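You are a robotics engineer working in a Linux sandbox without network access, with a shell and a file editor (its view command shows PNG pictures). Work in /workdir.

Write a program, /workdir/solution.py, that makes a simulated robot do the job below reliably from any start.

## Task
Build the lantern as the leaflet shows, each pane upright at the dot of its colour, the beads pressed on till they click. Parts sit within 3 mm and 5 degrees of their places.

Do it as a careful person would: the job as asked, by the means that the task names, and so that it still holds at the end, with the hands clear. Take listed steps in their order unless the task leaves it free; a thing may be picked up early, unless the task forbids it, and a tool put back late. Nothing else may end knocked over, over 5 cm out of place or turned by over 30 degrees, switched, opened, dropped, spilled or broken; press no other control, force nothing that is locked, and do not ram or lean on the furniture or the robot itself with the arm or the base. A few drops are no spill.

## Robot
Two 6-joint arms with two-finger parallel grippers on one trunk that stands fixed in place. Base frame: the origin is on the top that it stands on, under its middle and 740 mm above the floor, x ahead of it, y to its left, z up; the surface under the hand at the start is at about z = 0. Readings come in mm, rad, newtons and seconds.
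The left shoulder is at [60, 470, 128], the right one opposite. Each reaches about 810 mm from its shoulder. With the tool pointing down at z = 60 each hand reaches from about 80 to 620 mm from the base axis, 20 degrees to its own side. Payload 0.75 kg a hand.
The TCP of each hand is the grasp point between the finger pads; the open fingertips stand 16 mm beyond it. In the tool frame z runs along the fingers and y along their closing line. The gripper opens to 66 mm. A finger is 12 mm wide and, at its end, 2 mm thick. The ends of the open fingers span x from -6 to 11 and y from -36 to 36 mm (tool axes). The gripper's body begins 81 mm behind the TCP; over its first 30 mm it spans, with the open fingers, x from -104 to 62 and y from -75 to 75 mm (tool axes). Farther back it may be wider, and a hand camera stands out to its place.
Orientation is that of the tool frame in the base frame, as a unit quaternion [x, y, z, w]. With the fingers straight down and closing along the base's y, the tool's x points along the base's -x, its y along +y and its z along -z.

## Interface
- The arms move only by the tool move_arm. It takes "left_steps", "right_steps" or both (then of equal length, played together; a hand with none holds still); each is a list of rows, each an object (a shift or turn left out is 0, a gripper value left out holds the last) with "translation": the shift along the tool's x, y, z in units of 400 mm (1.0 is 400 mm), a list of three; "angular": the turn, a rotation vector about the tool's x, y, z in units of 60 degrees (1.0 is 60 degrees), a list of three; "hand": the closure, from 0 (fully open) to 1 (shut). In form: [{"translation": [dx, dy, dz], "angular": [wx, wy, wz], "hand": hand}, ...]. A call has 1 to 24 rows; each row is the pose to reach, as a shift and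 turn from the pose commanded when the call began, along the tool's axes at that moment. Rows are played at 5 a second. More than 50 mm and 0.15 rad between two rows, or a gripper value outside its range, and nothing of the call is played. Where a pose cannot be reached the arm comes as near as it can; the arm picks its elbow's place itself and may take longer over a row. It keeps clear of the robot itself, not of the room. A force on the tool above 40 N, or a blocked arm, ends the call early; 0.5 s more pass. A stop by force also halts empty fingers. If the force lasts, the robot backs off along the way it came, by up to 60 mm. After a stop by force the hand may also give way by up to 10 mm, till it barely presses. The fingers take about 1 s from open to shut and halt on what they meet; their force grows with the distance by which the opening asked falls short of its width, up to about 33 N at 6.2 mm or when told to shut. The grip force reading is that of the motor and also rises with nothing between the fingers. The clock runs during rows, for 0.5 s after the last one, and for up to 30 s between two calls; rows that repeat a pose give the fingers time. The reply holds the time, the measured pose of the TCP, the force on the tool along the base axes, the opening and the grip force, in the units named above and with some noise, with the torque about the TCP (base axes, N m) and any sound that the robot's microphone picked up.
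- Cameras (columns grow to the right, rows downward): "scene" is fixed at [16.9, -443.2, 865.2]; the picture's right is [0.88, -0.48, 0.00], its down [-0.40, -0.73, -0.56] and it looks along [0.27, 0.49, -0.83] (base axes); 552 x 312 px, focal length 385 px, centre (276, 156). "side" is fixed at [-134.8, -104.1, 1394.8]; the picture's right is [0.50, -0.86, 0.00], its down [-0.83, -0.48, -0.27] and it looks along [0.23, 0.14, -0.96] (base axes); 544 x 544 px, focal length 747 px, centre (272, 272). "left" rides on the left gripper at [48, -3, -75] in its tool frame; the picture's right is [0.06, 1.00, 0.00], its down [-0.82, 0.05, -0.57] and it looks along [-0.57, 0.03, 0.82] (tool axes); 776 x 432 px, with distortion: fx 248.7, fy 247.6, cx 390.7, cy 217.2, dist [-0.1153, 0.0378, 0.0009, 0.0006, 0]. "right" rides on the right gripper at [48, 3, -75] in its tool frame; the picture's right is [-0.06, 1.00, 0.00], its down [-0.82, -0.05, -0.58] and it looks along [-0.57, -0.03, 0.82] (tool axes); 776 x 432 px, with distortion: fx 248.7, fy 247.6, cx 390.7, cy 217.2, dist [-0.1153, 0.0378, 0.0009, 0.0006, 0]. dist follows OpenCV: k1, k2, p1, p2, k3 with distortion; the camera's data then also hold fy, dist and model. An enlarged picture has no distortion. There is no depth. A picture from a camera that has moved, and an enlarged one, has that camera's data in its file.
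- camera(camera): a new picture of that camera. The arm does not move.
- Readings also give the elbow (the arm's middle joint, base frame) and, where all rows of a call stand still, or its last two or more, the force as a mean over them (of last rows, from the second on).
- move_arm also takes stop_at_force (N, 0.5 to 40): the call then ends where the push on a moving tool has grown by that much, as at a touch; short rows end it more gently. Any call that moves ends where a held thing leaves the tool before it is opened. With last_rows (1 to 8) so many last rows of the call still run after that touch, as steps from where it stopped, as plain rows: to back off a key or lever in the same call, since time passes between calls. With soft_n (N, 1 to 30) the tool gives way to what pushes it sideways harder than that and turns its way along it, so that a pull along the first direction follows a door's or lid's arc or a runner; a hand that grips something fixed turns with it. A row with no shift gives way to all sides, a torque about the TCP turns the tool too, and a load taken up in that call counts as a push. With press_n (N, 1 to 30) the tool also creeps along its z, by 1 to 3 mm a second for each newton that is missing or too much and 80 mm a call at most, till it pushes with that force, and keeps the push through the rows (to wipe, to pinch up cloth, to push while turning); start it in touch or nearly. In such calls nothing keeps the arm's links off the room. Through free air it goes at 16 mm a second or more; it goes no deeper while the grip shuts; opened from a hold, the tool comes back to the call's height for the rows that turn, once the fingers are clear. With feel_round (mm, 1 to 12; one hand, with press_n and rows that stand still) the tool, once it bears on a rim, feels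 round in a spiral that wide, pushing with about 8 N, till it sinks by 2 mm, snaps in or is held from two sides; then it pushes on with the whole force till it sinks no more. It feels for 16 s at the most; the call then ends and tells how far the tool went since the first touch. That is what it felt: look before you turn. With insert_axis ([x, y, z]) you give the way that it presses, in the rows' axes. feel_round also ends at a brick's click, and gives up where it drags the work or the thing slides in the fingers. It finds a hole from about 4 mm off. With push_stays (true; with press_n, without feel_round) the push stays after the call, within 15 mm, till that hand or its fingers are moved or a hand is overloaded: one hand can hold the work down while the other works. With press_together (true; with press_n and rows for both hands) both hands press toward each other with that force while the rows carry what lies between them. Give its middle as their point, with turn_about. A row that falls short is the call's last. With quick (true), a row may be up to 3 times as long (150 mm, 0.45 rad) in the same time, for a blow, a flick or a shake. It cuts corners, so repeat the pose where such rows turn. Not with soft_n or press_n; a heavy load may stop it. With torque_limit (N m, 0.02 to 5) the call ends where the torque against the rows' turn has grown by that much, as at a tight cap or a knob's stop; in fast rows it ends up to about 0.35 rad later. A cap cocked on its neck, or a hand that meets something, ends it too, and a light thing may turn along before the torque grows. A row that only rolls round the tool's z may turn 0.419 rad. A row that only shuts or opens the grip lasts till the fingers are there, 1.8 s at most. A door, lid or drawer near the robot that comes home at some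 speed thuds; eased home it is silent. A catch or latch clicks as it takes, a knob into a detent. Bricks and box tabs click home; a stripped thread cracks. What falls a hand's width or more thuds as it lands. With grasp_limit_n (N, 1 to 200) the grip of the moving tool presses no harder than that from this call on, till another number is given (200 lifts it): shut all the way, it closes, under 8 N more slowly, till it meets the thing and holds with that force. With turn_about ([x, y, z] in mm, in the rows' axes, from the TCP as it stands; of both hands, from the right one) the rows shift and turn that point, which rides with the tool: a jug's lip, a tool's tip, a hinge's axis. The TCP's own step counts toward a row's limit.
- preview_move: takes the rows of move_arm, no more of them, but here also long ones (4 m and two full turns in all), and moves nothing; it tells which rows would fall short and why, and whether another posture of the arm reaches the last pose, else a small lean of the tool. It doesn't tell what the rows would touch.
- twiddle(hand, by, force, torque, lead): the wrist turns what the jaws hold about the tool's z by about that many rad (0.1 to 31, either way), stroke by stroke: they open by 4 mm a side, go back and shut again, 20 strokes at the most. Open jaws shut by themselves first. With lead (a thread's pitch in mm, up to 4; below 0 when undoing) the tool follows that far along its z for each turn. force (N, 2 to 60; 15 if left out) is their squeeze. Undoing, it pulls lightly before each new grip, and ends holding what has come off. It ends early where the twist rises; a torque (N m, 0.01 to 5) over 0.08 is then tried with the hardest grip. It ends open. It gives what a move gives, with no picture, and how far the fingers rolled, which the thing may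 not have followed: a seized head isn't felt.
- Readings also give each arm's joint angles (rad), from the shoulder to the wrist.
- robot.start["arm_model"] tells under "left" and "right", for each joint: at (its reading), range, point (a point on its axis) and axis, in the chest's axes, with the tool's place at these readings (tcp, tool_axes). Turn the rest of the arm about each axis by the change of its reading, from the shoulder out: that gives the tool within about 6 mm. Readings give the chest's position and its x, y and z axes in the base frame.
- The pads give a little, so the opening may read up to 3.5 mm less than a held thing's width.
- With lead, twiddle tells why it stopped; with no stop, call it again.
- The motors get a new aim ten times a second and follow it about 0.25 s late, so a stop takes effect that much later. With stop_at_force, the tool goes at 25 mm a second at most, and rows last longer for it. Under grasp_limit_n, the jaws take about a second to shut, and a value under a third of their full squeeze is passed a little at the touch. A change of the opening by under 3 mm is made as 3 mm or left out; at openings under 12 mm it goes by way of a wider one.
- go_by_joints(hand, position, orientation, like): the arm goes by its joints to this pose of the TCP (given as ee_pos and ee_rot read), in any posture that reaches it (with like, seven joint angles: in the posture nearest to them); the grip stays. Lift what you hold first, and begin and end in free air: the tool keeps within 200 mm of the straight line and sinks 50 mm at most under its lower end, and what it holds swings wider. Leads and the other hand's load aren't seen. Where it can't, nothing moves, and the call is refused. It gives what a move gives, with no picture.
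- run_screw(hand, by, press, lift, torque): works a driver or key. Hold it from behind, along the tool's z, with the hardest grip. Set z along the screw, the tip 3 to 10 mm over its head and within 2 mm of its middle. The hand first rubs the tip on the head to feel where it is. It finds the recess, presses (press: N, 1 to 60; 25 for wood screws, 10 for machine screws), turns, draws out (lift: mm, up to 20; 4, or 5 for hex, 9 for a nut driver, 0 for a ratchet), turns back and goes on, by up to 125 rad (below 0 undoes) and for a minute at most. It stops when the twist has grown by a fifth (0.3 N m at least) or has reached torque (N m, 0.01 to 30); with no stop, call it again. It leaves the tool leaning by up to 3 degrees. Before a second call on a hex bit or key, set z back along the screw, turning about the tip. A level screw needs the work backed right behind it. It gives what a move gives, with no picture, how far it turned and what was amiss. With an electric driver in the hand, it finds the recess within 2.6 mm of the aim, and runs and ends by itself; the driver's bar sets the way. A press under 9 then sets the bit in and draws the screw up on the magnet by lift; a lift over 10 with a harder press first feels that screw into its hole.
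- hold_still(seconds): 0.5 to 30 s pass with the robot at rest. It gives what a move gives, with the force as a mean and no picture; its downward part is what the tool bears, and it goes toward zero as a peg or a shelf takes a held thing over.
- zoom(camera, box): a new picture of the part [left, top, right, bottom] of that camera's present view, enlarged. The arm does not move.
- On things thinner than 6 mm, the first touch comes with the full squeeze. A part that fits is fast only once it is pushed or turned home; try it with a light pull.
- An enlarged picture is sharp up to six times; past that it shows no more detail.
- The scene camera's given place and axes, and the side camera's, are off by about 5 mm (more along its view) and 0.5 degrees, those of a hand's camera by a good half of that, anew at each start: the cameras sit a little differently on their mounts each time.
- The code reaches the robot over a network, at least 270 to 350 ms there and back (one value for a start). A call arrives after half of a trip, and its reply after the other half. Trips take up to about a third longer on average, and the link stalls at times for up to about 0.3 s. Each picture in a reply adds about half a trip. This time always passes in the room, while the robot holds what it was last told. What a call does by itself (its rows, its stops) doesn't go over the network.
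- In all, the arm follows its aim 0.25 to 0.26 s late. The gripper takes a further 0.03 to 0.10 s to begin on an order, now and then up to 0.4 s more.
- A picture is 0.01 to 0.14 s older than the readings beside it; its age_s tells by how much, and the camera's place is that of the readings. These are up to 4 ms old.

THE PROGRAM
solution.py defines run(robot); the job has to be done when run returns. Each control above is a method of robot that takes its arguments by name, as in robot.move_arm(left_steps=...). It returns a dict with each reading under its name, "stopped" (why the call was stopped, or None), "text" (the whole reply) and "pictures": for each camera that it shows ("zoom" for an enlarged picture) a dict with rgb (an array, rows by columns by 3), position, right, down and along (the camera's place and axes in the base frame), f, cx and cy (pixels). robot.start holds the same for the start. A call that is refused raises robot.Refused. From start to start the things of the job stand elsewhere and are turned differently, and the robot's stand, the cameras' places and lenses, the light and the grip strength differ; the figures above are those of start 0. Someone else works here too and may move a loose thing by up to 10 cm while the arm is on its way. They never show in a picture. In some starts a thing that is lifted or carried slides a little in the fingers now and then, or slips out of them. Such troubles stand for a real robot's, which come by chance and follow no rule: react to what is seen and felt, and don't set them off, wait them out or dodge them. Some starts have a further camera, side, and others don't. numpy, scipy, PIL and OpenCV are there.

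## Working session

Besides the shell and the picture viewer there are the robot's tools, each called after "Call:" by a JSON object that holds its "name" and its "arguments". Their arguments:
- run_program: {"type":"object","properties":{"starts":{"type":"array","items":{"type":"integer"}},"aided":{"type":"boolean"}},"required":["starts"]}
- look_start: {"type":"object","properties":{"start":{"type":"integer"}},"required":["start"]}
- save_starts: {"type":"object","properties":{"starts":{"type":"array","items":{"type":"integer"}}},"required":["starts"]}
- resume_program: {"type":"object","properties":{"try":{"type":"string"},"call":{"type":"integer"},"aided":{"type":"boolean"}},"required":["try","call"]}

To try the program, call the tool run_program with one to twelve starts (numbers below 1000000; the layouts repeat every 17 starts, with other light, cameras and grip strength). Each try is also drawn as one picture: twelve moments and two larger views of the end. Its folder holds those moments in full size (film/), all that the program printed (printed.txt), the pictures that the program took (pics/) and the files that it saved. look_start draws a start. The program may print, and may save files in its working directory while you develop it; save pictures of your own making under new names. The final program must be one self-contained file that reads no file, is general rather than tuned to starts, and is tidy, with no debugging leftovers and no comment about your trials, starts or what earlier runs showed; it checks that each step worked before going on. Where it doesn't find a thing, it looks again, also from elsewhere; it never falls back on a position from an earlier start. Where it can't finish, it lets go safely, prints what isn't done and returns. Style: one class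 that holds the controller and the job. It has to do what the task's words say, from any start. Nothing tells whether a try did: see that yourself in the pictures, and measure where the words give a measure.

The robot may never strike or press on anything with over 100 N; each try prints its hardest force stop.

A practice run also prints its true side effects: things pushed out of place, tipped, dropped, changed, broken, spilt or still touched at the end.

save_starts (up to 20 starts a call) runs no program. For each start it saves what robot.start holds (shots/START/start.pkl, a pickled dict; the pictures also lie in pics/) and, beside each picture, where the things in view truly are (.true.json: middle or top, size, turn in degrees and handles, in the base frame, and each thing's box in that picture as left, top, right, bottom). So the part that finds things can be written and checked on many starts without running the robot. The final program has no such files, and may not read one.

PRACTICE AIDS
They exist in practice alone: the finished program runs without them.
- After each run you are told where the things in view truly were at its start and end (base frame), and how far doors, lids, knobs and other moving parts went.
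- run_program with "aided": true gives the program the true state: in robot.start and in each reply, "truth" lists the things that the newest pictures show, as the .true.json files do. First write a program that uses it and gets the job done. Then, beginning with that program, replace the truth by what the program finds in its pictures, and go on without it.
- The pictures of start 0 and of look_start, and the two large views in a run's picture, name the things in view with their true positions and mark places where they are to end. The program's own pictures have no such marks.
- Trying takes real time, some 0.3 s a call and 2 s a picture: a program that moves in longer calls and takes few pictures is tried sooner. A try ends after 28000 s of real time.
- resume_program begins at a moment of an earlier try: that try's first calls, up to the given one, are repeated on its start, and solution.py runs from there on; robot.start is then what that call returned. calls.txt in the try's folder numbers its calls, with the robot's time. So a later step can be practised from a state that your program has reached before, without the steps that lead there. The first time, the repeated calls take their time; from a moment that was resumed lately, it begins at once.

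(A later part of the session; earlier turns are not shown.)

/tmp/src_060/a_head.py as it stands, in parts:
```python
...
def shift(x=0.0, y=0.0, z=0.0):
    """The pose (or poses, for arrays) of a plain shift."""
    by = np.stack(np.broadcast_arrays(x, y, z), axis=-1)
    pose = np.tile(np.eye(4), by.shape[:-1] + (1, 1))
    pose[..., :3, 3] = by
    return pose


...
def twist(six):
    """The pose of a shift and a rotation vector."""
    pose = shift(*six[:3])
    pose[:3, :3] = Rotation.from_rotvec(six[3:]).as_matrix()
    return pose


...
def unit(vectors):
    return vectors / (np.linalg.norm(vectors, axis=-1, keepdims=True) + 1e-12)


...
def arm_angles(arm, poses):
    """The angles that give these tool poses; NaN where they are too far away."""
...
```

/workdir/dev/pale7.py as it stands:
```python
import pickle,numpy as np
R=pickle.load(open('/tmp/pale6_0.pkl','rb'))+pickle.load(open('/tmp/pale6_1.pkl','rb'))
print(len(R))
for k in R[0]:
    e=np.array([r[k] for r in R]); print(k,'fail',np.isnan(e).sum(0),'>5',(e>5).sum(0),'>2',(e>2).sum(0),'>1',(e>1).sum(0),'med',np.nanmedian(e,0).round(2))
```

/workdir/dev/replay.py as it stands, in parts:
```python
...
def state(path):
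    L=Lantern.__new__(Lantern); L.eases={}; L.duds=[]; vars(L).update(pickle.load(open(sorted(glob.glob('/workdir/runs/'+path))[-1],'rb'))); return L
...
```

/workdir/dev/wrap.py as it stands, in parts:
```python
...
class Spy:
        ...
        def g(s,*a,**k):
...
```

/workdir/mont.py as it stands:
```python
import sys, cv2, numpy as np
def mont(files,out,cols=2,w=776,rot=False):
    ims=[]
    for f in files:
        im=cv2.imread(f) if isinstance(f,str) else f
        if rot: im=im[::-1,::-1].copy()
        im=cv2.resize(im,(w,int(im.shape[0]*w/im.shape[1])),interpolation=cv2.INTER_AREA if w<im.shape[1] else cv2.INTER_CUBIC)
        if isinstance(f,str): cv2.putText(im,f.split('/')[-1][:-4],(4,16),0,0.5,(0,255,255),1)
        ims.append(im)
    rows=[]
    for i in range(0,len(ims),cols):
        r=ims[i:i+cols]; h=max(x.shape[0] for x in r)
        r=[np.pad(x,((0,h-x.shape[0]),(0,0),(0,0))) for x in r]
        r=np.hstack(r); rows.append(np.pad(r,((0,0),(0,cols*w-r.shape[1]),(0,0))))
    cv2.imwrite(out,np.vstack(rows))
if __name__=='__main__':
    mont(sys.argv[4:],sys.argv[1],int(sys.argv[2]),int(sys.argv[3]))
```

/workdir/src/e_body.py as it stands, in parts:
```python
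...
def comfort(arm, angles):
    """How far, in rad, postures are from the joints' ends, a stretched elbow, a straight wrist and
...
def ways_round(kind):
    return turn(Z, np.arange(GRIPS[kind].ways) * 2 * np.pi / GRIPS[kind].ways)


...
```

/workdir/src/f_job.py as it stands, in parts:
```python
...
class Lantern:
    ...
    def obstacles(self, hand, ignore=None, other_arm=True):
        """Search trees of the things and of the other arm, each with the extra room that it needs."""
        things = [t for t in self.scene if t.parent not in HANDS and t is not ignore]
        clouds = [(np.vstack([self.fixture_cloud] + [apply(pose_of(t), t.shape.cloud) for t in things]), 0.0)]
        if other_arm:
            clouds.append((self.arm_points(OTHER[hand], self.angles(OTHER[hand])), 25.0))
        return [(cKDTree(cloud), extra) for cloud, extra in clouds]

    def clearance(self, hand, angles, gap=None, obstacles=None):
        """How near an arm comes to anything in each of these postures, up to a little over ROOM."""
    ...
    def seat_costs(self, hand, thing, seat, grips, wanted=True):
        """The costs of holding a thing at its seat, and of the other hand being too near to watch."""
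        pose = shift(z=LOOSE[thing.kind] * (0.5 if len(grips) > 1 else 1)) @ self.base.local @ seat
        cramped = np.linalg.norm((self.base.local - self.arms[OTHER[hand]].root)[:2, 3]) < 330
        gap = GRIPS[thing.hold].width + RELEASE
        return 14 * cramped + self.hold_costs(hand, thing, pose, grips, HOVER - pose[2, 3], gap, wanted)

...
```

```bash
cd /workdir && grep -n "" runs/063_start163/log.txt | sed -n 1,175p | cut -c1-190 | cut -d: -f2-
```

```text
[21 43s] find_base (222.1 80.8 0.0|0.0 0.0 80.1)
[66 158s] calibrate True (221.4 80.3 0.0|0.0 0.0 80.4) {'green': 1, 'blue': 0, 'red': 2, 'yellow': 3} [0.22 0.37 0.54 0.22 0.41 0.63 0.45 0.33 0.37 0.28 0.54 0.33 0.54 0.32 0.47 0.64]
[66 158s] find leaflet 
[66 158s] find block 0.31@24,237
[66 158s] find_panes green:0.53 blue:0.45 red:0.53 yellow:0.52
[66 158s] find roof 0.56@131,-268
[66 158s] try_out 0.21 (-104.3 -195.3 12.0|-20.3 88.3 20.3)
[66 158s] find_fallen 0 
[66 158s] find post 0.69@94,-21 0.66@159,-72 0.63@-34,-162 0.66@-37,106
[66 158s] find light 0.40@79,-149
[66 158s] find bead 0.51@273,221 0.45@382,151 0.60@91,72 0.48@250,293
[66 158s] take_stock True
[66 158s] CHECKPOINT survey real 190 cpu 21
[66 158s] choose light right at (79.0 -149.2 0.0|0.0 0.0 0.0) tilt 10
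[69 182s] locate light True gain 0.56 li94/169 (80.1 -150.2 2.3|0.0 0.0 0.0)
[73 190s] close_on gap 35.9 force 19.2 (-4.1 0.0 22.8|-0.4 169.7 -0.4)
[74 192s] CHECKPOINT took_light real 218 cpu 24
[83 217s] measure True part (-0.1 -0.2 1.2|-0.0 0.1 -0.0) base (0.1 -0.5 0.0|0.0 0.0 0.0) wr [0.3 0.2 0.5] S90  ba83/559 li90/305 []
[83 217s] CHECKPOINT lined real 247 cpu 25
[87 226s] measure True part (0.0 0.0 0.1|-0.0 0.1 -0.0) base (-0.1 -0.3 0.0|0.0 0.0 0.0) wr [ 0.1 -0.5 -0.3] S94  ba77/372 li94/176 []
[88 230s]    poise 0.9 (-1.1 -0.6 8.8|-0.1 0.0 -0.1) F -1 -1 8
[89 233s]    poise 0.8 (-1.1 -0.7 8.7|-0.0 0.1 -0.1) F 0 6 8
[90 235s]    poise 1.0 (-1.1 -0.8 8.8|-0.1 0.1 0.0) F -2 -7 4
[91 238s]    poise 0.7 (-1.3 -0.3 8.8|0.1 0.1 0.0) F 0 3 7
[92 239s]    sink 4.9 0 (-1.5 -0.5 8.8|0.0 0.2 0.1) F 1 7 10
[93 241s]    sink 7.4 5 (-1.8 -0.7 8.9|-0.1 0.4 0.1) F 0 7 12
[94 242s]    eased (0.5 0.3 8.4|-0.1 -0.4 -0.2) F -2 -6 1
[97 245s] measure True part (-0.1 -0.0 0.0|0.0 0.0 0.0) base (0.0 -0.0 0.0|0.0 0.0 -0.0) wr [0.1 0.2 0.3] S93  ba77/365 li93/174 []
[98 249s]    poise 3.1 (1.7 -1.4 8.1|-0.1 -0.1 0.3) F 0 9 8
[99 252s]    poise 3.1 (-3.2 2.2 9.2|-0.0 0.2 -0.1) F 0 -2 6
[100 254s]    poise 1.2 (-2.0 -0.1 9.0|0.0 0.1 -0.2) F 0 5 8
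[101 257s]    poise 0.9 (-1.5 -0.5 8.9|0.0 0.1 0.0) F 0 3 8
[102 258s]    sink 5.0 0 (-1.6 -0.9 9.0|-0.2 0.1 0.0) F -1 6 11
[103 260s]    sink 7.6 5 (-1.6 -0.9 9.1|-0.2 0.1 0.0) F -1 -2 9
[104 261s]    eased (-0.0 0.1 8.7|0.2 -0.2 -0.1) F -2 -4 5
[107 264s] measure True part (-0.1 0.0 -0.1|-0.0 -0.3 -0.0) base (-0.0 -0.0 0.0|0.0 0.0 0.0) wr [-0.1  0.1 -0. ] S92  ba79/367 li92/175 []
[108 268s]    poise 1.3 (-0.8 -1.1 8.9|-0.0 -0.0 -0.2) F 2 8 9
[109 271s]    poise 0.8 (-0.9 -0.5 8.9|0.1 -0.1 0.0) F -1 4 9
[110 273s]    poise 0.7 (-0.6 -0.1 8.7|0.0 -0.2 -0.1) F 1 5 11
[111 275s]    sink 4.7 0 (-0.9 -0.4 8.9|-0.0 -0.0 -0.1) F 0 2 13
[112 277s]    sink 7.4 5 (-1.3 -0.9 9.1|-0.3 0.2 -0.0) F -2 -6 12
[113 278s]    eased (0.1 0.1 9.0|0.0 -0.2 -0.2) F -4 -12 5
[116 281s] measure True part (-0.0 -0.0 -0.0|0.0 -0.0 0.0) base (-0.0 -0.1 0.0|0.0 0.0 0.0) wr [ 0.2 -0.  -0.2] S87  ba77/367 li87/178 []
[117 285s]    poise 3.2 (-1.3 -3.1 9.1|-0.5 0.1 -0.1) F 1 9 10
[118 288s]    poise 1.6 (0.3 -0.5 8.9|-0.1 0.0 0.2) F -1 4 9
[119 290s]    poise 2.2 (-2.1 1.8 9.3|0.3 0.1 -0.0) F 1 5 12
[120 293s]    poise 1.2 (-0.6 0.9 8.9|0.1 -0.1 0.0) F -3 -8 10
[121 295s]    poise 1.2 (-1.8 0.5 9.3|-0.1 0.1 -0.2) F 0 6 13
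[122 298s]    poise 1.0 (-1.7 0.3 9.2|0.0 0.1 -0.1) F -1 2 14
[123 299s]    sink 5.3 0 (-2.4 -0.4 9.4|-0.3 0.4 -0.1) F 0 2 15
[124 301s]    sink 8.1 5 (-2.2 -0.3 9.4|-0.3 0.3 0.1) F -1 -4 12
[125 302s]    eased (-2.1 0.0 9.3|-0.1 0.4 -0.2) F 0 -2 8
[128 305s] measure True part (0.0 0.0 -0.1|-0.0 0.0 -0.0) base (0.0 -0.1 0.0|0.0 0.0 0.0) wr [-0.1  0.2  0.2] S93  ba78/368 li93/177 []
[129 309s]    poise 7.8 (-8.6 1.6 9.8|-0.6 0.8 -0.8) F 3 12 11
[130 311s]    poise 6.7 (-5.7 4.7 9.8|0.2 0.2 -0.5) F 2 1 11
[131 314s]    poise 6.9 (-7.1 3.2 10.1|-0.3 0.7 -0.5) F 5 10 12
[132 316s]    poise 17.0 (12.7 -9.8 8.3|0.3 -0.7 1.4) F 0 2 14
[133 319s]    poise 9.3 (6.8 -5.1 7.4|0.1 -0.4 0.8) F -2 1 15
[134 321s]    poise 1.8 (0.6 0.6 8.3|-0.0 -0.5 0.2) F -3 -2 16
[135 323s]    sink 4.2 0 (0.2 0.2 8.3|-0.2 -0.3 0.3) F -4 -5 20
[136 325s]    sink 6.8 5 (0.1 0.2 8.6|-0.2 -0.2 0.3) F -3 -5 21
[137 326s]    eased (0.5 1.0 8.4|0.4 -0.4 0.1) F -7 -21 14
[140 329s] measure True part (-0.5 -0.1 -0.3|0.0 -0.2 0.0) base (-0.3 -0.4 0.0|0.0 0.0 -0.6) wr [-0.1 -0.2  0. ] S70 0.25:70/1:72 ba79/363 li70/177 []
[141 333s]    poise 7.7 (-7.5 3.3 5.8|-0.0 0.5 -0.8) F 1 7 14
[142 336s]    poise 6.9 (-5.9 4.4 5.9|0.0 0.3 -0.5) F 2 6 11
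[143 338s]    poise 6.1 (-4.2 4.9 6.2|0.2 0.1 -0.3) F 4 6 11
[144 340s]    poise 4.2 (-1.9 3.9 6.6|0.4 -0.4 -0.3) F 2 -7 10
[145 343s]    poise 3.1 (-2.6 2.4 6.4|0.2 0.2 -0.2) F 1 -9 9
[146 346s]    poise 2.3 (-0.3 -2.1 7.4|0.0 -0.1 0.3) F 5 4 8
[147 347s]    sink 3.4 0 (-0.8 -1.9 7.0|0.2 0.2 0.3) F 3 7 16
[148 349s]    sink 5.6 5 (-1.1 -2.0 7.2|0.0 0.5 0.4) F 1 -4 14
[149 350s]    eased (-0.4 -1.2 7.1|0.3 0.3 0.4) F 2 -4 8
[152 353s] measure True part (0.3 0.1 -0.2|0.0 0.0 0.0) base (-3.8 1.8 0.0|0.0 0.0 -1.5) wr [1.3 1.5 0.2] S82 0.25:82/1:90 ba75/364 li82/185 []
[153 357s]    poise 14.2 (9.4 -9.5 7.9|-0.3 -0.6 0.9) F 0 8 12
[154 360s]    poise 8.1 (4.7 -5.4 8.8|-0.3 -0.2 0.7) F -3 -10 11
[155 362s]    poise 2.7 (-0.1 -2.2 9.8|-0.3 -0.0 0.1) F -4 -11 11
[156 365s]    poise 1.8 (-0.2 -1.1 9.9|-0.1 0.0 0.2) F -2 -6 14
[157 367s]    poise 2.1 (0.6 -0.5 9.7|-0.0 -0.0 0.1) F -5 -16 14
[158 370s]    poise 2.2 (0.8 -0.0 9.6|0.2 -0.2 0.3) F -5 -16 15
[159 371s]    sink 5.4 0 (0.7 -0.1 9.6|0.2 -0.2 0.3) F -3 -5 20
[160 373s]    sink 7.9 5 (0.7 -0.1 9.7|0.1 -0.2 0.3) F -4 -10 21
[161 374s]    eased (0.6 -0.0 9.8|0.1 -0.0 0.3) F -3 -3 18
[162 377s] enter False
[164 385s] insert False
[171 399s] measure True part (0.9 0.1 -1.1|0.5 -2.8 0.1) base (-1.5 0.7 0.0|0.0 0.0 -0.1) wr [-0.7 -0.6  0.1] S89  ba80/570 li89/300 []
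[171 399s] CHECKPOINT lined real 483 cpu 30
[172 403s] insert False
[181 434s] CHECKPOINT set real 516 cpu 31
[181 434s] choose light left at (320.8 41.1 0.0|0.0 0.0 -30.0) tilt 10
[185 449s] locate light True gain 0.70 li94/169 (320.9 43.3 1.6|0.0 0.0 -30.0)
[189 456s] close_on gap 35.9 force 18.5 (-3.2 0.0 22.8|-44.0 164.6 -3.9)
[190 459s] CHECKPOINT took_light real 535 cpu 34
[200 486s] measure True part (-0.2 0.2 0.8|0.2 -0.7 0.0) base (-0.5 0.0 0.0|0.0 0.0 -0.1) wr [0.3 0.1 0.3] S92  ba80/552 li92/336 []
[200 486s] CHECKPOINT lined real 567 cpu 35
[204 496s] measure True part (0.1 -0.0 0.1|0.0 0.1 0.0) base (0.1 0.1 0.0|0.0 0.0 -0.0) wr [-0.3 -0.1 -0.3] S95  ba78/365 li95/231 []
[205 500s]    poise 1.7 (-1.6 -1.8 9.8|-0.1 0.2 -0.2) F 1 1 9
[206 502s]    poise 2.0 (-2.1 -1.9 9.9|-0.2 0.2 -0.1) F 2 0 12
[207 505s]    poise 1.0 (-0.6 -0.2 9.5|0.0 -0.0 0.1) F 0 2 10
[208 507s]    poise 1.2 (-1.3 -1.3 9.6|-0.2 0.1 0.3) F 1 2 13
[209 510s]    poise 1.3 (-1.8 -1.0 9.7|-0.2 0.2 -0.2) F -2 8 12
[210 512s]    poise 1.3 (-1.3 -1.4 9.6|-0.1 0.2 0.2) F 0 4 15
[211 514s]    sink 5.7 0 (-1.7 -1.5 9.7|-0.1 0.4 0.2) F 0 5 18
[212 516s]    sink 8.4 5 (-1.8 -1.4 9.8|-0.2 0.4 0.1) F -2 5 16
[213 517s]    eased (-1.0 -1.2 9.5|0.0 -0.0 0.1) F -3 6 8
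[216 520s] measure True part (-0.0 0.0 0.1|-0.0 -0.0 -0.0) base (-0.1 -0.1 0.0|0.0 0.0 0.0) wr [ 0.4 -0.4  0.2] S95  ba80/358 li95/224 []
[217 524s]    poise 1.3 (-1.4 0.3 9.6|0.1 0.1 0.1) F 0 3 16
[218 526s]    poise 1.5 (-1.9 -1.3 9.9|-0.0 0.1 -0.0) F 2 2 16
[219 529s]    poise 1.7 (-2.3 -1.0 9.9|-0.1 0.3 0.2) F 0 0 16
[220 531s]    poise 1.2 (-1.0 -1.3 9.8|-0.2 -0.1 -0.0) F 0 6 17
[221 534s]    poise 1.1 (-1.5 -0.4 9.8|0.1 0.4 -0.0) F -1 4 19
[222 536s]    poise 1.4 (-0.0 -1.2 9.4|-0.2 -0.1 -0.4) F -2 6 21
[223 538s]    sink 5.4 0 (-0.2 -1.1 9.4|-0.1 0.1 -0.4) F -2 8 25
[224 539s]    sink 7.9 5 (-0.4 -1.1 9.5|-0.2 0.2 -0.3) F 1 4 25
[225 541s]    eased (-0.1 -1.1 9.5|-0.1 0.1 -0.3) F 1 6 17
[228 544s] measure True part (0.1 -0.0 -0.1|0.0 0.0 0.0) base (0.5 -0.2 0.0|0.0 0.0 -0.7) wr [-0.5  0.2  0.1] S96  ba81/363 li96/228 []
[229 548s]    poise 8.7 (-8.8 -4.3 10.9|-0.4 1.6 0.3) F 4 -5 15
[230 550s]    poise 5.2 (-5.4 -3.0 11.4|-0.4 0.9 0.3) F 6 -6 19
[231 553s]    poise 3.4 (2.3 0.0 8.8|0.2 -0.8 -0.5) F 2 2 25
[232 555s]    poise 3.3 (2.3 -0.3 8.8|-0.1 -0.4 -0.1) F 2 7 32
[233 558s]    poise 3.2 (2.1 0.2 8.8|0.1 -0.3 -0.3) F -1 11 31
[234 560s]   NOTE move_arm stopped in row 8 (left hand): the force on the tool passed its limit at 45 N (the readings are from after the stop); the commanded pose is now the measured one
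[234 560s] enter False
[236 568s] insert False
[248 600s] measure True part (0.0 -0.0 0.1|-0.3 -1.8 -0.1) base (0.5 0.1 0.0|0.0 0.0 -0.2) wr [ 0.6 -0.4  0.4] S86  ba76/564 li86/300 []
[248 600s] CHECKPOINT lined real 704 cpu 38
[249 603s] insert False
[255 624s] CHECKPOINT set real 727 cpu 39
[255 624s] choose light left at (220.4 -39.7 0.0|-0.0 -0.0 -165.0) tilt 10
[257 627s] locate light True gain 0.77 li92/165 (220.5 -39.3 1.3|-0.0 -0.0 -165.0)
[263 638s] close_on gap 35.9 force 17.0 (-2.5 0.0 25.2|-44.4 164.5 -4.0)
[264 640s] CHECKPOINT took_light real 744 cpu 41
[271 654s] measure True part (-0.5 0.2 0.9|0.3 0.8 0.0) base (-0.0 0.0 0.0|0.0 0.0 -0.1) wr [ 0.  -0.3  0.5] S91  ba80/558 li91/362 []
[271 654s] CHECKPOINT lined real 763 cpu 42
[275 664s] measure True part (0.2 0.0 0.0|-0.0 0.1 -0.0) base (0.0 -0.0 0.0|0.0 0.0 0.0) wr [-0.  -0.1 -0.3] S89  ba80/363 li89/210 []
[276 668s]    poise 1.3 (-1.5 0.4 8.9|0.2 -0.0 0.1) F 1 -1 4
[277 670s]    poise 0.6 (-1.2 -0.2 7.4|0.2 0.1 -0.1) F 0 0 3
[278 672s]    sink 3.5 0 (-1.0 0.6 5.9|0.6 0.1 -0.1) F 1 -1 8
[279 674s]    sink 4.4 5 (-0.9 0.2 5.9|0.3 0.1 0.0) F -1 6 8
[280 675s]    eased (-0.3 -0.9 6.1|-0.1 -0.1 0.0) F -1 7 3
[282 680s]    tipped [0.86 0.5 ] (1.2 0.8 3.7|-0.4 0.4 -0.2) F 2 -10 2
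[283 682s]    sink -0.3 0 (-0.5 -0.2 3.7|-0.3 0.3 -0.1) F 0 -1 10
[284 683s]    eased (-0.5 -0.3 3.7|-0.3 0.3 0.1) F -2 1 3
[287 685s] measure True part (0.1 -0.0 0.3|0.0 0.2 0.0) base (-0.0 0.1 0.0|0.0 0.0 0.1) wr [ 0.1 -0.2  0.2] S75 0.25:75/1:84 ba77/363 li75/205 []
[288 690s]    poise 0.8 (-0.1 -0.5 7.8|0.1 -0.1 -0.1) F 1 -1 5
[289 692s]    poise 0.9 (-1.7 -0.8 8.3|-0.1 0.0 0.1) F 2 -2 4
[290 694s]    poise 1.2 (-1.3 -1.4 7.0|-0.4 -0.1 0.2) F 1 0 4
[291 697s]    poise 0.8 (-0.6 0.3 6.9|0.0 0.2 -0.1) F 1 0 3
[292 699s]    sink 2.9 0 (-0.2 1.2 5.8|0.3 0.1 -0.1) F 2 -1 8
[293 700s]    sink 4.2 5 (-0.2 1.2 5.7|0.3 0.1 -0.1) F 2 -1 11
[294 702s]    eased (-0.1 0.0 6.0|0.1 0.0 -0.1) F 0 0 4
[296 707s]    tipped [0.86 0.5 ] (1.6 1.2 3.7|-0.3 0.2 -0.4) F 2 -8 1
[297 709s]    sink -0.4 0 (-0.4 0.6 4.0|0.2 0.4 -0.3) F 1 0 9
[298 710s]    eased (-0.1 -0.5 3.8|-0.1 0.2 -0.3) F 0 2 3
[301 712s] measure True part (-0.4 -0.1 0.1|-0.2 2.8 -0.0) base (-0.0 0.3 0.0|0.0 0.0 -0.3) wr [-0.   0.   0.2] S81 0.25:60/1:81 ba78/361 li81/205 []
[302 716s]    poise 1.4 (0.5 -0.7 7.9|-0.1 0.1 -0.0) F 2 0 4
[303 719s]    poise 0.5 (-1.1 -0.7 8.0|0.1 -0.2 -0.1) F 1 -1 4
[304 720s]    sink 4.1 0 (-0.7 -0.4 4.4|0.2 -0.0 0.1) F 1 -1 5
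[305 722s]    sink 1.0 0 (-0.3 0.6 3.5|0.4 -0.1 0.2) F 1 3 6
[306 723s]    eased (-0.3 0.4 3.6|0.3 -0.1 0.2) F 0 4 3
[308 729s]    tipped [0.86 0.5 ] (-1.4 -0.1 8.4|-0.2 1.0 -0.2) F -2 0 6
[309 730s]    sink 4.3 0 (-3.2 -0.9 8.5|-0.1 1.1 -0.1) F -2 3 8
[310 732s]    eased (-2.9 -1.3 8.5|-0.2 0.8 -0.5) F -2 4 2
[313 733s] measure True part (0.0 0.0 0.0|-0.0 0.2 0.0) base (0.5 0.7 0.0|0.0 0.0 -0.9) wr [-0.1 -0.5 -0.1] S82 0.25:82/1:89 ba81/363 li82/211 []
[314 738s]    poise 0.4 (-0.8 -0.0 7.4|0.0 -0.1 0.1) F 1 -1 4
[315 739s]    sink 3.4 0 (-0.1 -0.2 3.4|-0.1 -0.1 -0.1) F 0 2 4
[316 740s]    eased (-0.1 -0.2 3.4|-0.1 -0.1 -0.1) F 1 2 3
[318 746s]    tipped [0.86 0.5 ] (0.9 1.4 4.0|-0.0 0.2 -0.4) F 2 -8 2
[319 748s]    sink 0.0 0 (-0.8 0.5 4.0|0.1 0.2 -0.3) F 2 -7 12
[320 749s]    eased (-0.8 0.5 4.1|0.1 0.3 -0.2) F 0 -3 5
[323 751s] measure True part (0.1 -0.0 -0.0|0.0 0.1 0.0) base (-0.4 0.2 0.0|0.0 0.0 0.3) wr [0.1 0.5 0. ] S79 0.25:79/1:90 ba79/362 li79/211 []
[324 755s]    poise 0.8 (-1.5 -0.7 7.2|-0.1 -0.1 0.0) F 3 0 4
[325 758s]    poise 0.6 (-1.4 -0.4 7.8|0.1 0.0 0.1) F 2 -1 3
[326 759s]    sink 3.9 0 (-0.5 0.7 4.0|0.1 0.0 0.1) F 1 -2 4
[327 761s]    sink 1.0 0 (-0.1 0.9 3.6|0.2 0.1 0.1) F 2 -3 9
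[328 762s]    eased (-0.2 0.9 3.6|0.2 0.1 0.1) F 1 -1 6
```

```bash
cd /workdir && sed -n 176,215p runs/063_start163/log.txt | cut -c1-190; cat src/e_body.py; diff /tmp/src_053/e_body.py src/e_body.py; ls runs/063_start163/v0[0-3]*
```

```text
[330 768s]    tipped [0.86 0.5 ] (0.3 0.5 8.8|0.1 1.0 -0.4) F -1 -3 8
[331 769s]    sink 4.8 0 (-1.2 -0.8 8.8|-0.0 0.9 -0.5) F -4 6 7
[332 771s]    eased (-0.9 -0.9 8.9|-0.1 0.7 -0.7) F -3 6 2
[335 772s] measure True part (0.0 0.0 0.1|-0.0 -0.0 -0.0) base (0.5 0.6 0.0|0.0 0.0 -0.8) wr [-0.  -0.4  0.2] S72 0.25:72/1:83 ba81/363 li72/211 []
[336 776s]    poise 0.4 (-1.1 -0.4 7.3|0.1 0.1 -0.1) F 2 0 4
[337 778s]    sink 3.4 0 (-0.3 -0.2 4.1|0.2 0.0 -0.1) F 1 -1 2
[338 780s]    sink 1.0 0 (-0.2 -0.2 3.6|0.2 0.0 -0.3) F -1 -1 9
[339 781s]    eased (-0.2 -0.1 3.6|0.3 0.1 -0.3) F 2 1 5
[341 787s]    tipped [0.86 0.5 ] (-1.3 0.2 8.1|-0.1 0.9 -0.4) F -2 1 4
[342 788s]    sink 4.1 0 (-2.9 -0.9 8.2|-0.1 0.8 -0.4) F -1 -1 10
[343 790s]    eased (-2.9 -0.9 8.2|-0.1 0.8 -0.4) F -2 1 4
[346 791s] measure True part (-0.4 -0.1 -0.3|-0.2 3.0 -0.0) base (0.6 0.5 0.0|0.0 0.0 -0.6) wr [ 0.1  0.  -0.2] S83 0.25:67/1:83 ba82/364 li83/205 []
[347 795s]    poise 1.0 (-1.5 -1.2 7.6|-0.1 0.1 -0.1) F 1 -1 4
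[348 798s]    poise 0.6 (-1.0 -0.6 6.4|-0.3 0.0 -0.0) F 1 2 3
[349 800s]    sink 2.5 0 (-0.6 -0.4 4.8|-0.2 0.0 -0.2) F 0 0 8
[350 801s]    sink 3.4 5 (-0.4 -0.4 4.7|-0.2 0.1 0.1) F 2 -3 10
[351 802s]    eased (-0.3 -0.4 4.7|-0.1 0.2 0.2) F -1 6 3
[353 808s]    tipped [0.86 0.5 ] (1.4 2.0 4.5|0.4 0.6 -0.3) F 3 -8 1
[354 809s]    sink 0.5 0 (-0.1 1.0 4.5|0.5 0.4 -0.3) F -4 8 8
[355 811s]    eased (0.1 0.5 4.8|0.3 0.3 -0.2) F -4 6 2
[356 812s] enter False
[358 820s] insert False
[367 845s] measure True part (0.2 0.1 3.6|0.2 0.7 0.0) base (-1.0 -0.1 0.0|0.0 0.0 1.3) wr [0.1 0.5 0.2] S87  ba80/575 li87/390 []
[367 845s] CHECKPOINT lined real 1010 cpu 49
[371 854s] measure True part (0.2 -0.0 0.1|0.0 0.1 -0.0) base (-0.4 -0.2 0.0|0.0 0.0 0.0) wr [ 0.1 -0.4 -0.3] S85 0.25:85/1:87 ba74/389 li85/240 []
[372 858s]    poise 1.2 (0.3 -0.6 7.9|-0.7 0.2 -0.0) F 1 0 4
[373 861s]    poise 1.6 (0.9 -0.8 9.7|-0.2 0.1 -0.1) F 1 0 3
[374 863s]    poise 0.5 (0.7 -0.1 7.2|0.0 0.1 -0.0) F 2 0 3
[375 865s]    sink 3.3 0 (0.1 -0.3 4.1|-0.0 0.2 -0.1) F 1 -1 3
[376 867s]    sink 1.0 0 (-0.3 -0.2 2.6|0.0 0.1 -0.1) F 2 0 6
[377 868s]    eased (-0.3 -0.2 2.4|-0.1 0.1 -0.1) F 0 -1 5
[379 873s]    tipped [-0.86 -0.5 ] (-0.8 -0.9 1.6|-0.1 0.0 0.1) F 4 -10 0
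[380 875s]    sink -2.4 0 (0.8 0.1 1.5|-0.1 0.1 0.1) F -1 1 10
[381 876s]    eased (0.8 0.1 1.5|-0.1 0.1 0.1) F -1 2 4
[383 876s] measure True part (-0.2 0.0 -0.1|-0.0 -0.2 0.0) base (-0.0 -0.1 0.0|0.0 0.0 0.0) wr [-0.1 -0.3  0.1] S93  ba81/354 li93/159 []
[383 876s] enter True
[384 879s]    eased (-1.0 -0.8 1.7|0.0 -0.1 0.1) F 0 -3 6
[385 881s]    sink -1.8 0 (-0.9 -0.9 1.7|0.0 -0.1 0.1) F 1 -5 11
[386 882s]    eased (-0.9 -0.9 1.7|-0.1 -0.2 0.1) F 2 -7 5
[388 886s] insert True
from d_calib import *
#<<<

# ---------------------------------------------------------------- the robot's own body

FINGER_CUTS = (16, 7, 0, -7, -14, -21, -28, -36, -46, -79)    # along the tool's z, between a finger's pieces
GRIPPER = np.array([box(22, 75, -100, -79), box(28, 28, -135, -100), box(38, 42, -215, -135),
                    box(38, 24, -145, -88, (-66, 0)), box(21, 9, -92, -66, (43, 0))])
UPPER_ARM = np.array([[(70, -45, -20), (330, 45, 75)]], float)
FOREARM = np.array([[(-25, -40, -28), (325, 40, 28)]], float)
MAST = np.array([box(50, 50, 0, 50), box(32, 32, 50, 105), box(130, 130, 640, 760, (-130, 0))]
                + [box(28, 18, z, z + 60, (22 - 0.32 * z, 0)) for z in range(100, 640, 60)])
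FOOT = np.array([box(95, 95, 0, 20), box(66, 66, 20, 85), box(60, 55, 0, 70, (-140, 0))])
FRICTION = np.array([4.5, 10, 6.5, 2.5, 2.5, 4]) / 1000  # what the joints trail behind their aim
STIFFNESS = np.array([290, 290, 290, 95, 95, 95.0])     # N m for a rad
LEVERS = np.array([550, 550, 420, 200, 220, 110.0])     # mm that the hand may move for a rad of each joint


def finger_boxes(gap):
    """The fingers, which grow wider and thicker from their tips back."""
    boxes = []
    for front, back in itertools.pairwise(FINGER_CUTS):
        behind = 16 - (front + back) / 2
        wide, thick = np.clip(4.7 + 0.31 * behind, 6.5, 25), min(2 + 0.35 * behind, 22)
        boxes += [box(wide, thick / 2, back, front, (0, side * (gap + thick) / 2)) for side in (-1, 1)]
    return np.array(boxes)


def gripper_boxes(gap):
    return np.vstack([finger_boxes(gap), GRIPPER])


@functools.cache
def link_points(gap):
    """Points over the upper arm, the forearm and the gripper, each in its own frame."""
    return skin(UPPER_ARM, 35), skin(FOREARM, 30), np.vstack([skin(finger_boxes(gap), 12), skin(GRIPPER, 16)])


def arm_solids(arm, angles, gap):
    """The links of an arm as pairs of a pose and boxes."""
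    return list(zip(arm_frames(arm, angles), (UPPER_ARM, FOREARM, gripper_boxes(gap))))


def box_distance(points, boxes):
    """How far the nearest of some points is from some boxes, for each row of points."""
    points = points[..., None, :]
    beyond = np.maximum(np.maximum(boxes[:, 0] - points, points - boxes[:, 1]), 0)
    return np.linalg.norm(beyond, axis=-1).min(axis=(-1, -2))


def comfort(arm, angles):
    """How far, in rad, postures are from the joints' ends, a stretched elbow, a straight wrist and
    a wrist above the shoulder. It is below 0 for those that are out of reach or bring the gripper
    near its own arm or foot."""
    _, rise, bend, roll, pitch, _ = np.moveaxis(angles, -1, 0)
    spare = np.min([np.minimum(angles - arm.low, arm.high - angles).min(axis=-1),
                    -0.25 - bend, pitch - 0.2, 2.0 - np.abs(roll), 1.5 - rise - bend / 2], axis=0)
    spare = np.nan_to_num(spare, nan=-1.0)
    fine = spare > 0
    upper, fore, tool = arm_frames(arm, angles[fine])
    corners = skin(np.vstack([GRIPPER[[0, 3]], [box(6, 36, 15, 16)]]), 999)
    apart = np.minimum(box_distance(apply(inv(upper) @ tool, corners), UPPER_ARM) - 20,
                       box_distance(apply(inv(fore) @ tool, corners), FOREARM))
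    from_foot = box_distance(apply(inv(tool), np.array([(*arm.root[:2, 3], 20)])), gripper_boxes(OPEN))
    spare[fine] = np.minimum(spare[fine], np.minimum(apart - 15, from_foot - 130) / 100)
    return spare


def span(angles, others):
    """About how far the hand moves between postures."""
    return np.linalg.norm((angles - others) * LEVERS, axis=-1)


def between(start, end, step, lever=200):
    """The poses of a straight move, without the first one, in steps of under so many mm. A turn
    counts by what it moves the end of a lever."""
    move = untwist(inv(start) @ end)
    count = int(max(np.linalg.norm(move[:3]), lever * np.linalg.norm(move[3:])) / step) + 1
    return start @ np.array([twist(move * part) for part in np.linspace(0, 1, count + 1)[1:]])


def sag(angles):
    """What the joints hang below their aim."""
    return (np.array([0, 11, 11, 0, 0, 0]) + np.array([0, 15, -3, 0, 0, 0]) * np.cos(angles[1])) / 1000


def push_lead(arm, angles, point):
    """How far the joints must be aimed ahead to push straight down with 1 N at a point of the tool."""
    heights = apply(tool_pose(arm, angles + 1e-3 * np.eye(7, 6)), point)[:, 2]
    return (heights[6] - heights[:6]) / STIFFNESS


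# ---------------------------------------------------------------- grips

def grasp(places, ways, lean, width, opening, squeeze=200):
    """A way to hold a part: where along it the pads go and how far down the fingertips may reach, the
    number of ways round, the most that the tool leans, the width held, the opening to take it and the
    hardest squeeze in N."""
    return SimpleNamespace(**locals())


GRIPS = {
    "light": grasp([(0, 7)], ways=24, lean=70, width=38, opening=54, squeeze=20),
    "flame": grasp([(0, 15)], ways=24, lean=80, width=9, opening=26, squeeze=20),
    "post": grasp([(0, 60), (-4, 60), (4, 60)], ways=4, lean=70, width=24, opening=48),
    "pane": grasp([(0, 67), (-16, 67), (16, 67), (-21, 42), (21, 42), (-21, 24), (21, 24)],
                  ways=2, lean=80, width=3, opening=24),
    "roof": grasp([(0, 11)], ways=4, lean=60, width=34, opening=60),
    "bead": grasp([(0, 4)], ways=24, lean=60, width=18, opening=36),
}
PAD = 8.0       # the middle of the pads, beyond the TCP
BACK = 55.0     # how far behind a grip the hand starts


@functools.cache
def grip_poses(hold):
    """Tool poses in a thing's frame that close level across it, and a cost for each."""
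    grip = GRIPS[hold]
    leans = np.arange(-grip.lean, grip.lean + 1, 10) * DEG
    x, z, tilt = np.array([(x, z, lean) for x, z in grip.places for lean in leans]).T
    poses = shift(x, 0, z + 8 * np.cos(tilt) + 6.5 * np.abs(np.sin(tilt))) @ turn(Y, np.pi - tilt) @ shift(z=-PAD)
    return poses, (tilt / (40 * DEG)) ** 2 + np.abs(x) / 30


def ways_round(kind):
    return turn(Z, np.arange(GRIPS[kind].ways) * 2 * np.pi / GRIPS[kind].ways)


def pane_takings():
    """The grips on a pane, both ways round."""
    return (ways_round("pane")[:, None] @ grip_poses("pane")[0]).reshape(-1, 4, 4)


def passing_costs(grips):
    """What it costs to pass a pane from each of these grips to each taking. It is infinite where
    the grippers would come too close, or would have to face each other. A single grip is one that
    is made already, and needs less to spare."""
    body, moves = link_points(GRIPS["pane"].opening)[2], inv(grips)[:, None] @ pane_takings()
    tree, costs, margin = cKDTree(body), np.full(moves.shape[:2], np.inf), 1.0 if len(grips) > 1 else 0.85
    for pair in zip(*np.nonzero(margin * np.abs(moves[..., 2, 2]) < 0.55)):
        apart = tree.query(apply(moves[pair], body), distance_upper_bound=40)[0]
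        if apart.min() > 12 * margin and apart[body[:, 2] < -40].min() > 35 * margin:
            costs[pair] = 6 + 20 / apart.min()
    return costs


@functools.cache
def usual_passing_costs():
    return passing_costs(grip_poses("pane")[0])


@functools.cache
def passing_spots():
    """Poses in the air where a pane may change hands."""
    x, y, z, yaw, roll = map(np.ravel, np.meshgrid((180, 260, 340), (-120, 0, 120), (175, 230, 290),
                                                   np.arange(0, 360, 20) * DEG, np.arange(-60, 61, 20) * DEG))
    return shift(x, y, z) @ turn(Z, yaw) @ turn(Y, roll)


def grip_angles(arm, poses, grip):
    """An arm's angles at a grip on a thing in these poses, and where it starts from behind that."""
    return arm_angles(arm, np.stack([poses @ grip, poses @ grip @ shift(z=-BACK)]))


def passing_ease(arm, grip):
    """How easily an arm holds a pane by this grip at each of the passing spots."""
    angles = grip_angles(arm, passing_spots(), grip)
    return np.min(np.minimum(comfort(arm, angles), 0.6) - np.abs(np.nan_to_num(angles[..., 3])) / 10, axis=0)
6d5
< OPEN = 66.0
104c103
<     "light": grasp([(0, 6)], ways=24, lean=70, width=38, opening=54, squeeze=20),
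---
>     "light": grasp([(0, 7)], ways=24, lean=70, width=38, opening=54, squeeze=20),
runs/063_start163/v001_locate_light.jpg
runs/063_start163/v002_measure_light.jpg
runs/063_start163/v003_measure_light.jpg
runs/063_start163/v004_measure_light.jpg
runs/063_start163/v005_measure_light.jpg
runs/063_start163/v006_measure_light.jpg
runs/063_start163/v007_measure_light.jpg
runs/063_start163/v008_measure_light.jpg
runs/063_start163/v009_measure_light.jpg
runs/063_start163/v010_measure_light.jpg
runs/063_start163/v011_measure_light.jpg
runs/063_start163/v012_measure_light.jpg
runs/063_start163/v013_measure_light.jpg
runs/063_start163/v014_measure_light.jpg
runs/063_start163/v015_measure_light.jpg
runs/063_start163/v016_measure_light.jpg
runs/063_start163/v017_measure_light.jpg
runs/063_start163/v018_measure_light.jpg
runs/063_start163/v019_measure_light.jpg
runs/063_start163/v020_measure_light.jpg
runs/063_start163/v021_measure_light.jpg
runs/063_start163/v022_locate_light.jpg
runs/063_start163/v023_measure_light.jpg
runs/063_start163/v024_measure_light.jpg
runs/063_start163/v025_measure_light.jpg
runs/063_start163/v026_measure_light.jpg
runs/063_start163/v027_measure_light.jpg
runs/063_start163/v028_measure_light.jpg
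runs/063_start163/v029_measure_light.jpg
runs/063_start163/v030_measure_light.jpg
runs/063_start163/v031_measure_light.jpg
runs/063_start163/v032_measure_light.jpg
runs/063_start163/v033_measure_light.jpg
runs/063_start163/v034_measure_light.jpg
runs/063_start163/v035_locate_light.jpg
runs/063_start163/v036_measure_light.jpg
runs/063_start163/v037_measure_light.jpg
runs/063_start163/v038_measure_light.jpg
runs/063_start163/v039_measure_light.jpg
```

```bash
cd /workdir && ls runs/063_start163/film; python3 mont.py m2.png 3 640 runs/063_start163/v00{5,6,7,8}*.jpg runs/063_start163/v03{0,1}*.jpg runs/063_start163/v04{2,3}*.jpg runs/063_start163/v004*.jpg && echo ok
```

```text
00_0s.png
01_59s.png
02_136s.png
03_239s.png
04_377s.png
05_588s.png
06_903s.png
07_1114s.png
08_1376s.png
09_1698s.png
10_2205s.png
11_2620s.png
ok
```

View /workdir/m2.png

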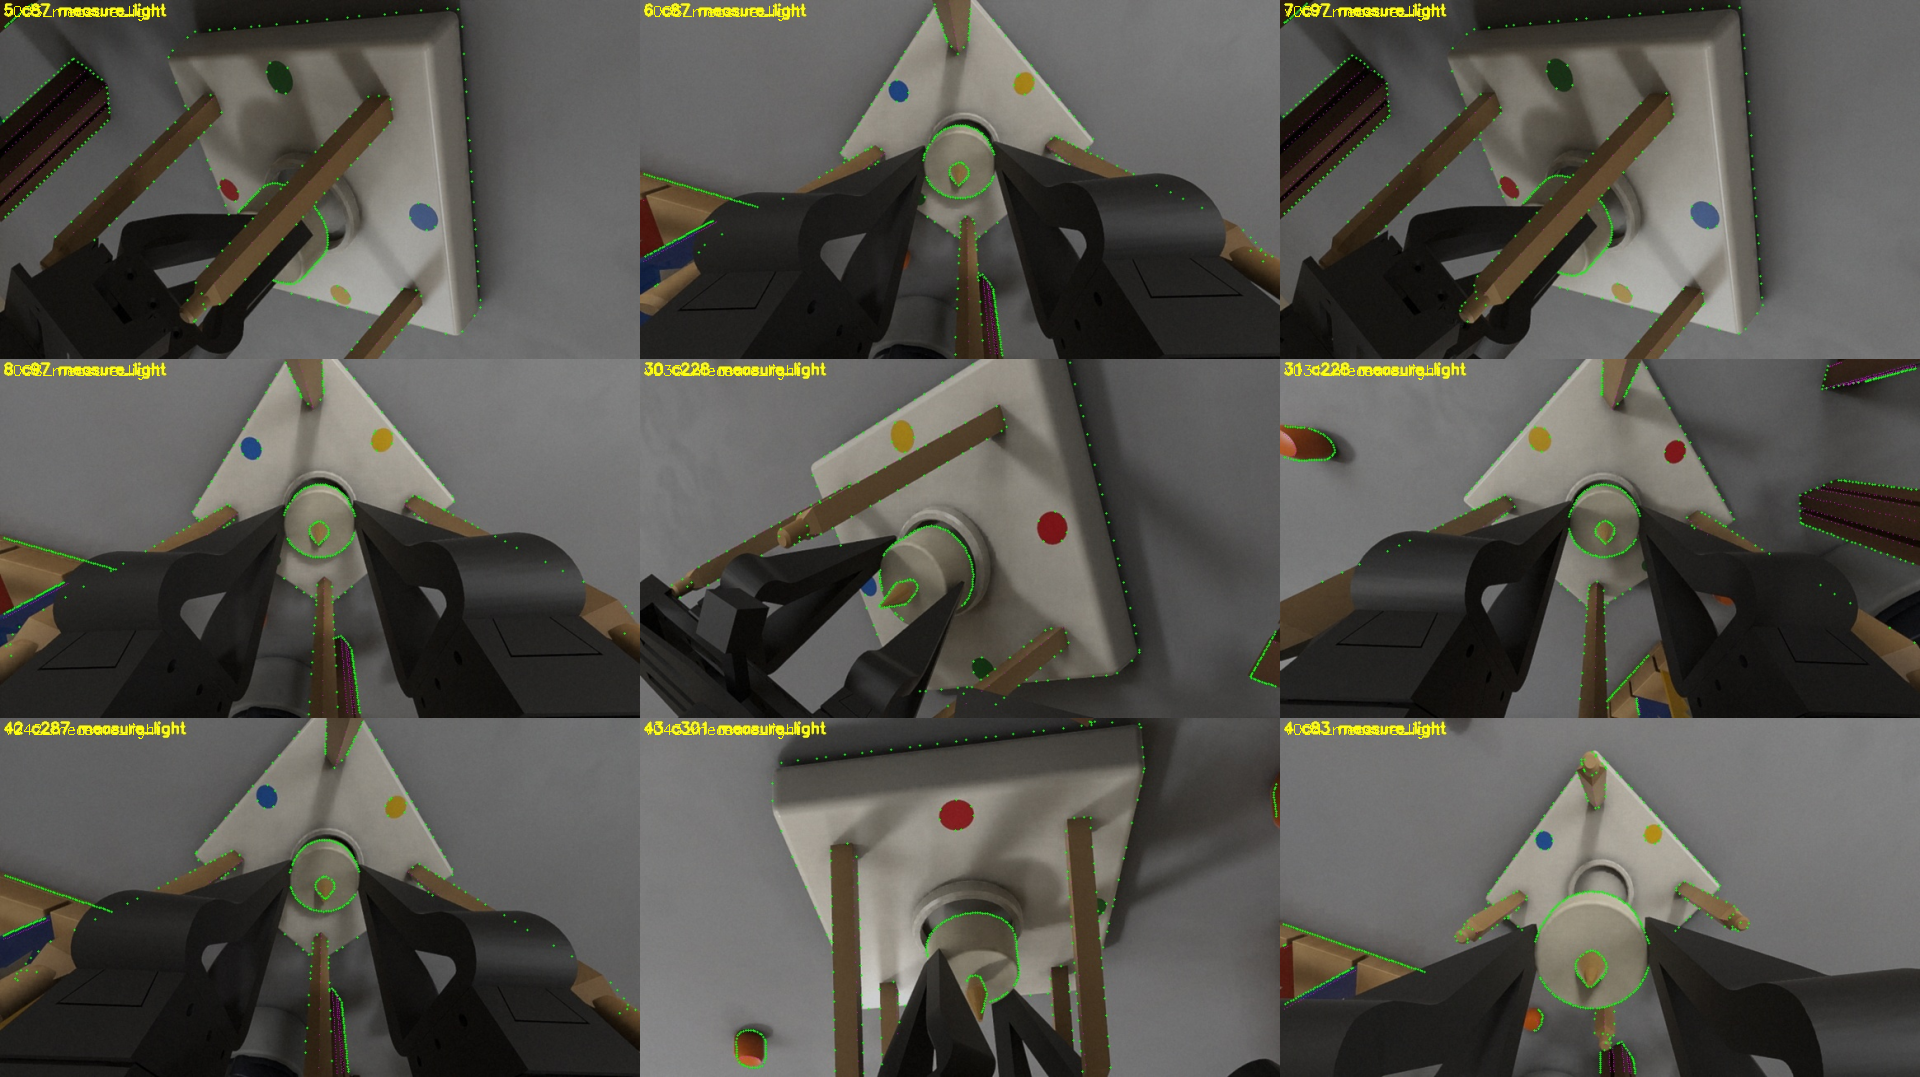

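```bash
cd /workdir/dev && cat > t163.py <<'EOF'
from replay import *
for ck in ('0083','0200','0271'):
    L=state(f'063_start163/ck_{ck}*'); t=next(t for t in L.scene if t.parent in HANDS); h=t.parent; seat=shift(z=DECK); g=inv(t.local)[None]
    print(ck,h,'costs',L.seat_costs(h,t,seat,g)[:,0])
    seat=seat@ways_round('light')[L.seat_costs(h,t,seat,g)[:,0].argmin()]
    axis=unit(t.local[Y,:3]*(1,1,0)); obs=L.obstacles(h,t,other_arm=False)
    for a in (7,4,0,-4,-7):
        tip=twist(np.r_[0,0,0,a*DEG*axis])
        print('  tip',a,'room at heights 9,6,3,0',[round(float(L.clearance(h,arm_angles(L.arms[h],shift(z=z)@L.base.local@seat@tip@g),38,obs)[0]),1) for z in (9,6,3,0)],'cost',L.seat_costs(h,t,seat@tip,g)[0,0])
    tools=L.base.local@shift(z=DECK+1.7)@ways_round('light')@g[0]; A=arm_angles(L.arms[h],tools)
    print('  room',L.clearance(h,np.nan_to_num(A),52,obs)); print('  comfort',comfort(L.arms[h],A))
EOF
OMP_NUM_THREADS=1 python3 t163.py
```

```text
0083 right costs [ inf  inf  inf  inf  inf  inf  inf  inf 7.85 6.74  inf  inf  inf  inf 6.83 8.48  inf  inf  inf  inf  inf  inf  inf  inf]
  tip 7 room at heights 9,6,3,0 [2.0, 0.0, 0.0, 0.0] cost inf
  tip 4 room at heights 9,6,3,0 [4.0, 2.4, 0.0, 0.0] cost inf
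  tip 0 room at heights 9,6,3,0 [6.2, 3.7, 1.1, 0.0] cost 6.738673416063474
  tip -4 room at heights 9,6,3,0 [1.3, 0.0, 0.0, 0.0] cost inf
  tip -7 room at heights 9,6,3,0 [0.0, 0.0, 0.0, 0.0] cost inf
  room [0.   0.   0.   0.   0.   0.   0.   0.   0.   0.79 0.   0.   0.   0.   0.   0.79 0.   0.   0.   0.   0.   0.   0.   0.  ]
  comfort [-1.   -1.   -1.   -1.    0.05  0.15  0.13  0.13  0.13  0.14  0.16  0.09  0.03  0.16  0.15  0.14  0.13  0.14  0.15  0.01 -1.   -1.   -1.   -1.  ]
0200 left costs [ inf 6.45  inf  inf 7.11  inf  inf 6.43  inf  inf 6.77  inf  inf 6.9   inf  inf 6.38  inf  inf 6.62  inf  inf 6.95  inf]
  tip 7 room at heights 9,6,3,0 [0.0, 0.0, 0.0, 0.0] cost inf
  tip 4 room at heights 9,6,3,0 [0.0, 0.0, 0.0, 0.0] cost inf
  tip 0 room at heights 9,6,3,0 [0.0, 0.0, 0.0, 0.0] cost 6.376349960312106
  tip -4 room at heights 9,6,3,0 [5.5, 5.2, 5.2, 5.1] cost 2.929291907528901
  tip -7 room at heights 9,6,3,0 [10.7, 10.5, 8.1, 5.1] cost 1.784442708086643
  room [0.   0.14 0.   0.   0.   0.   0.   0.14 0.   0.   0.   0.   0.   0.14 0.   0.   0.   0.   0.   0.14 0.   0.   0.   0.  ]
  comfort [0.02 0.13 0.09 0.07 0.07 0.1  0.12 0.14 0.15 0.12 0.09 0.08 0.08 0.08 0.09 0.11 0.14 0.15 0.14 0.11 0.09 0.07 0.08 0.11]
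0271 left costs [8.45 6.65 6.69  inf  inf  inf 6.61 6.45 6.37  inf  inf  inf 6.89 6.95 6.97  inf  inf  inf 6.49 6.66 6.94  inf  inf  inf]
  tip 7 room at heights 9,6,3,0 [4.1, 2.5, 0.0, 0.0] cost inf
  tip 4 room at heights 9,6,3,0 [7.3, 4.4, 1.5, 0.0] cost 6.386521902499788
  tip 0 room at heights 9,6,3,0 [8.3, 5.3, 2.4, 0.0] cost 6.37445425743917
  tip -4 room at heights 9,6,3,0 [3.3, 1.8, 1.9, 0.0] cost 6.435448953302379
  tip -7 room at heights 9,6,3,0 [1.6, 1.6, 1.7, 0.7] cost 6.560698318975485
  room [0.67 2.62 1.09 0.   0.05 0.   0.67 2.62 1.09 0.   0.05 0.   0.67 2.62 1.09 0.   0.05 0.   0.67 2.62 1.09 0.   0.05 0.  ]
  comfort [0.03 0.11 0.1  0.07 0.07 0.09 0.12 0.14 0.14 0.11 0.08 0.07 0.08 0.08 0.08 0.1  0.13 0.15 0.13 0.11 0.08 0.07 0.08 0.12]
```

```bash
cd /workdir/dev; ps aux | grep pale6 | grep -v grep | wc -l; grep -h start158 /tmp/p0.txt /tmp/p1.txt; python3 pale7.py
```

```text
1
063_start158   537 yel V0 59: 6.4 56: 8.4 51:16.2 65:43.3 | V1 76: 0.9 76: 0.9 77: 0.6 78: 8.8 | V2 77: 0.3 59: 7.3 77: 0.5    --   | V3 78: 0.8 77: 0.8 76: 0.6 76: 0.2 | V4 61: 4.5 58: 7.2 75: 0.5    --  
063_start158   763 yel V0 68: 2.4 81: 1.6 64: 6.1 81: 4.6 | V1 82: 0.0 78: 0.6 64: 5.8 81: 1.8 | V2 82: 0.2 83: 0.4 65: 5.8 74: 4.0 | V3 72: 0.6 66: 2.3 75: 4.0 70: 2.6 | V4 82: 0.2 66: 1.4 63: 6.4 53: 6.6
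063_start158   852 yel V0 66: 2.8 61: 5.5 75: 0.7 81: 0.6 | V1 84: 0.0 71: 1.5 78: 3.0 61: 1.9 | V2 81: 0.3 69: 2.0 77: 2.5 78: 0.7 | V3 83: 0.1 82: 0.6 77: 0.3 80: 0.1 | V4 83: 0.1 59: 3.2    --   67: 2.6
063_start158   877 yel V0 77: 0.4 63:10.5 76: 0.7 77: 0.0 | V1 77: 0.4 77: 0.8 77: 0.1 77: 0.0 | V2 76: 0.4 78: 0.7 62:11.8 77: 0.0 | V3 76: 0.4 76: 1.0 77: 0.7 79: 0.4 | V4 76: 0.4 76: 1.1 77: 0.7 66: 1.8
063_start158   565 yel V0    --   58:12.3 58: 9.4 53:42.7 | V1 77: 0.6 76: 0.6 77: 0.0 76: 0.0 | V2 57:12.6 76: 0.5 77: 0.5 58: 7.5 | V3 78: 0.1 77: 0.0 78: 0.0 79: 0.1 | V4 57:12.5 59:12.1 61: 5.3 57:14.3
063_start158   789 yel V0 65: 7.0 75: 3.3 56:40.1 65: 5.8 | V1 79: 0.0 76: 3.4 71: 3.7 73: 0.1 | V2 80: 0.1 77: 3.4 64: 7.3 71: 0.8 | V3 80: 0.1 77: 3.4 77: 0.6 71: 0.7 | V4 80: 0.1 77: 3.4 77: 0.5 70: 0.7
063_start158   630 yel V0 52:25.2 71: 9.9 74: 0.5 71: 3.6 | V1 83: 2.2 76: 4.4 83: 4.1 73: 2.5 | V2 72: 4.4 84: 4.0 81: 2.2 73: 2.5 | V3 84: 0.1 84: 0.2 73:11.0 73: 2.5 | V4 73: 2.2 86: 0.0 77: 4.2 73: 2.5
65
V0 fail [1 0 0 2] >5 [3 5 5 5] >2 [ 5  9 10 10] >1 [12 18 17 17] med [0.29 0.35 0.39 0.4 ]
V1 fail [0 0 1 2] >5 [0 0 3 4] >2 [ 2  6 10  9] >1 [ 8 13 17 20] med [0.19 0.34 0.35 0.51]
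V2 fail [0 0 1 4] >5 [1 1 4 5] >2 [ 3  6 10 13] >1 [ 7 14 18 22] med [0.2  0.36 0.49 0.59]
V3 fail [0 0 1 0] >5 [0 0 3 4] >2 [ 2  5  8 11] >1 [ 7 13 16 20] med [0.18 0.27 0.53 0.37]
V4 fail [0 0 2 7] >5 [1 3 5 5] >2 [ 4  8 12 13] >1 [ 9 17 18 22] med [0.23 0.33 0.46 0.53]
```

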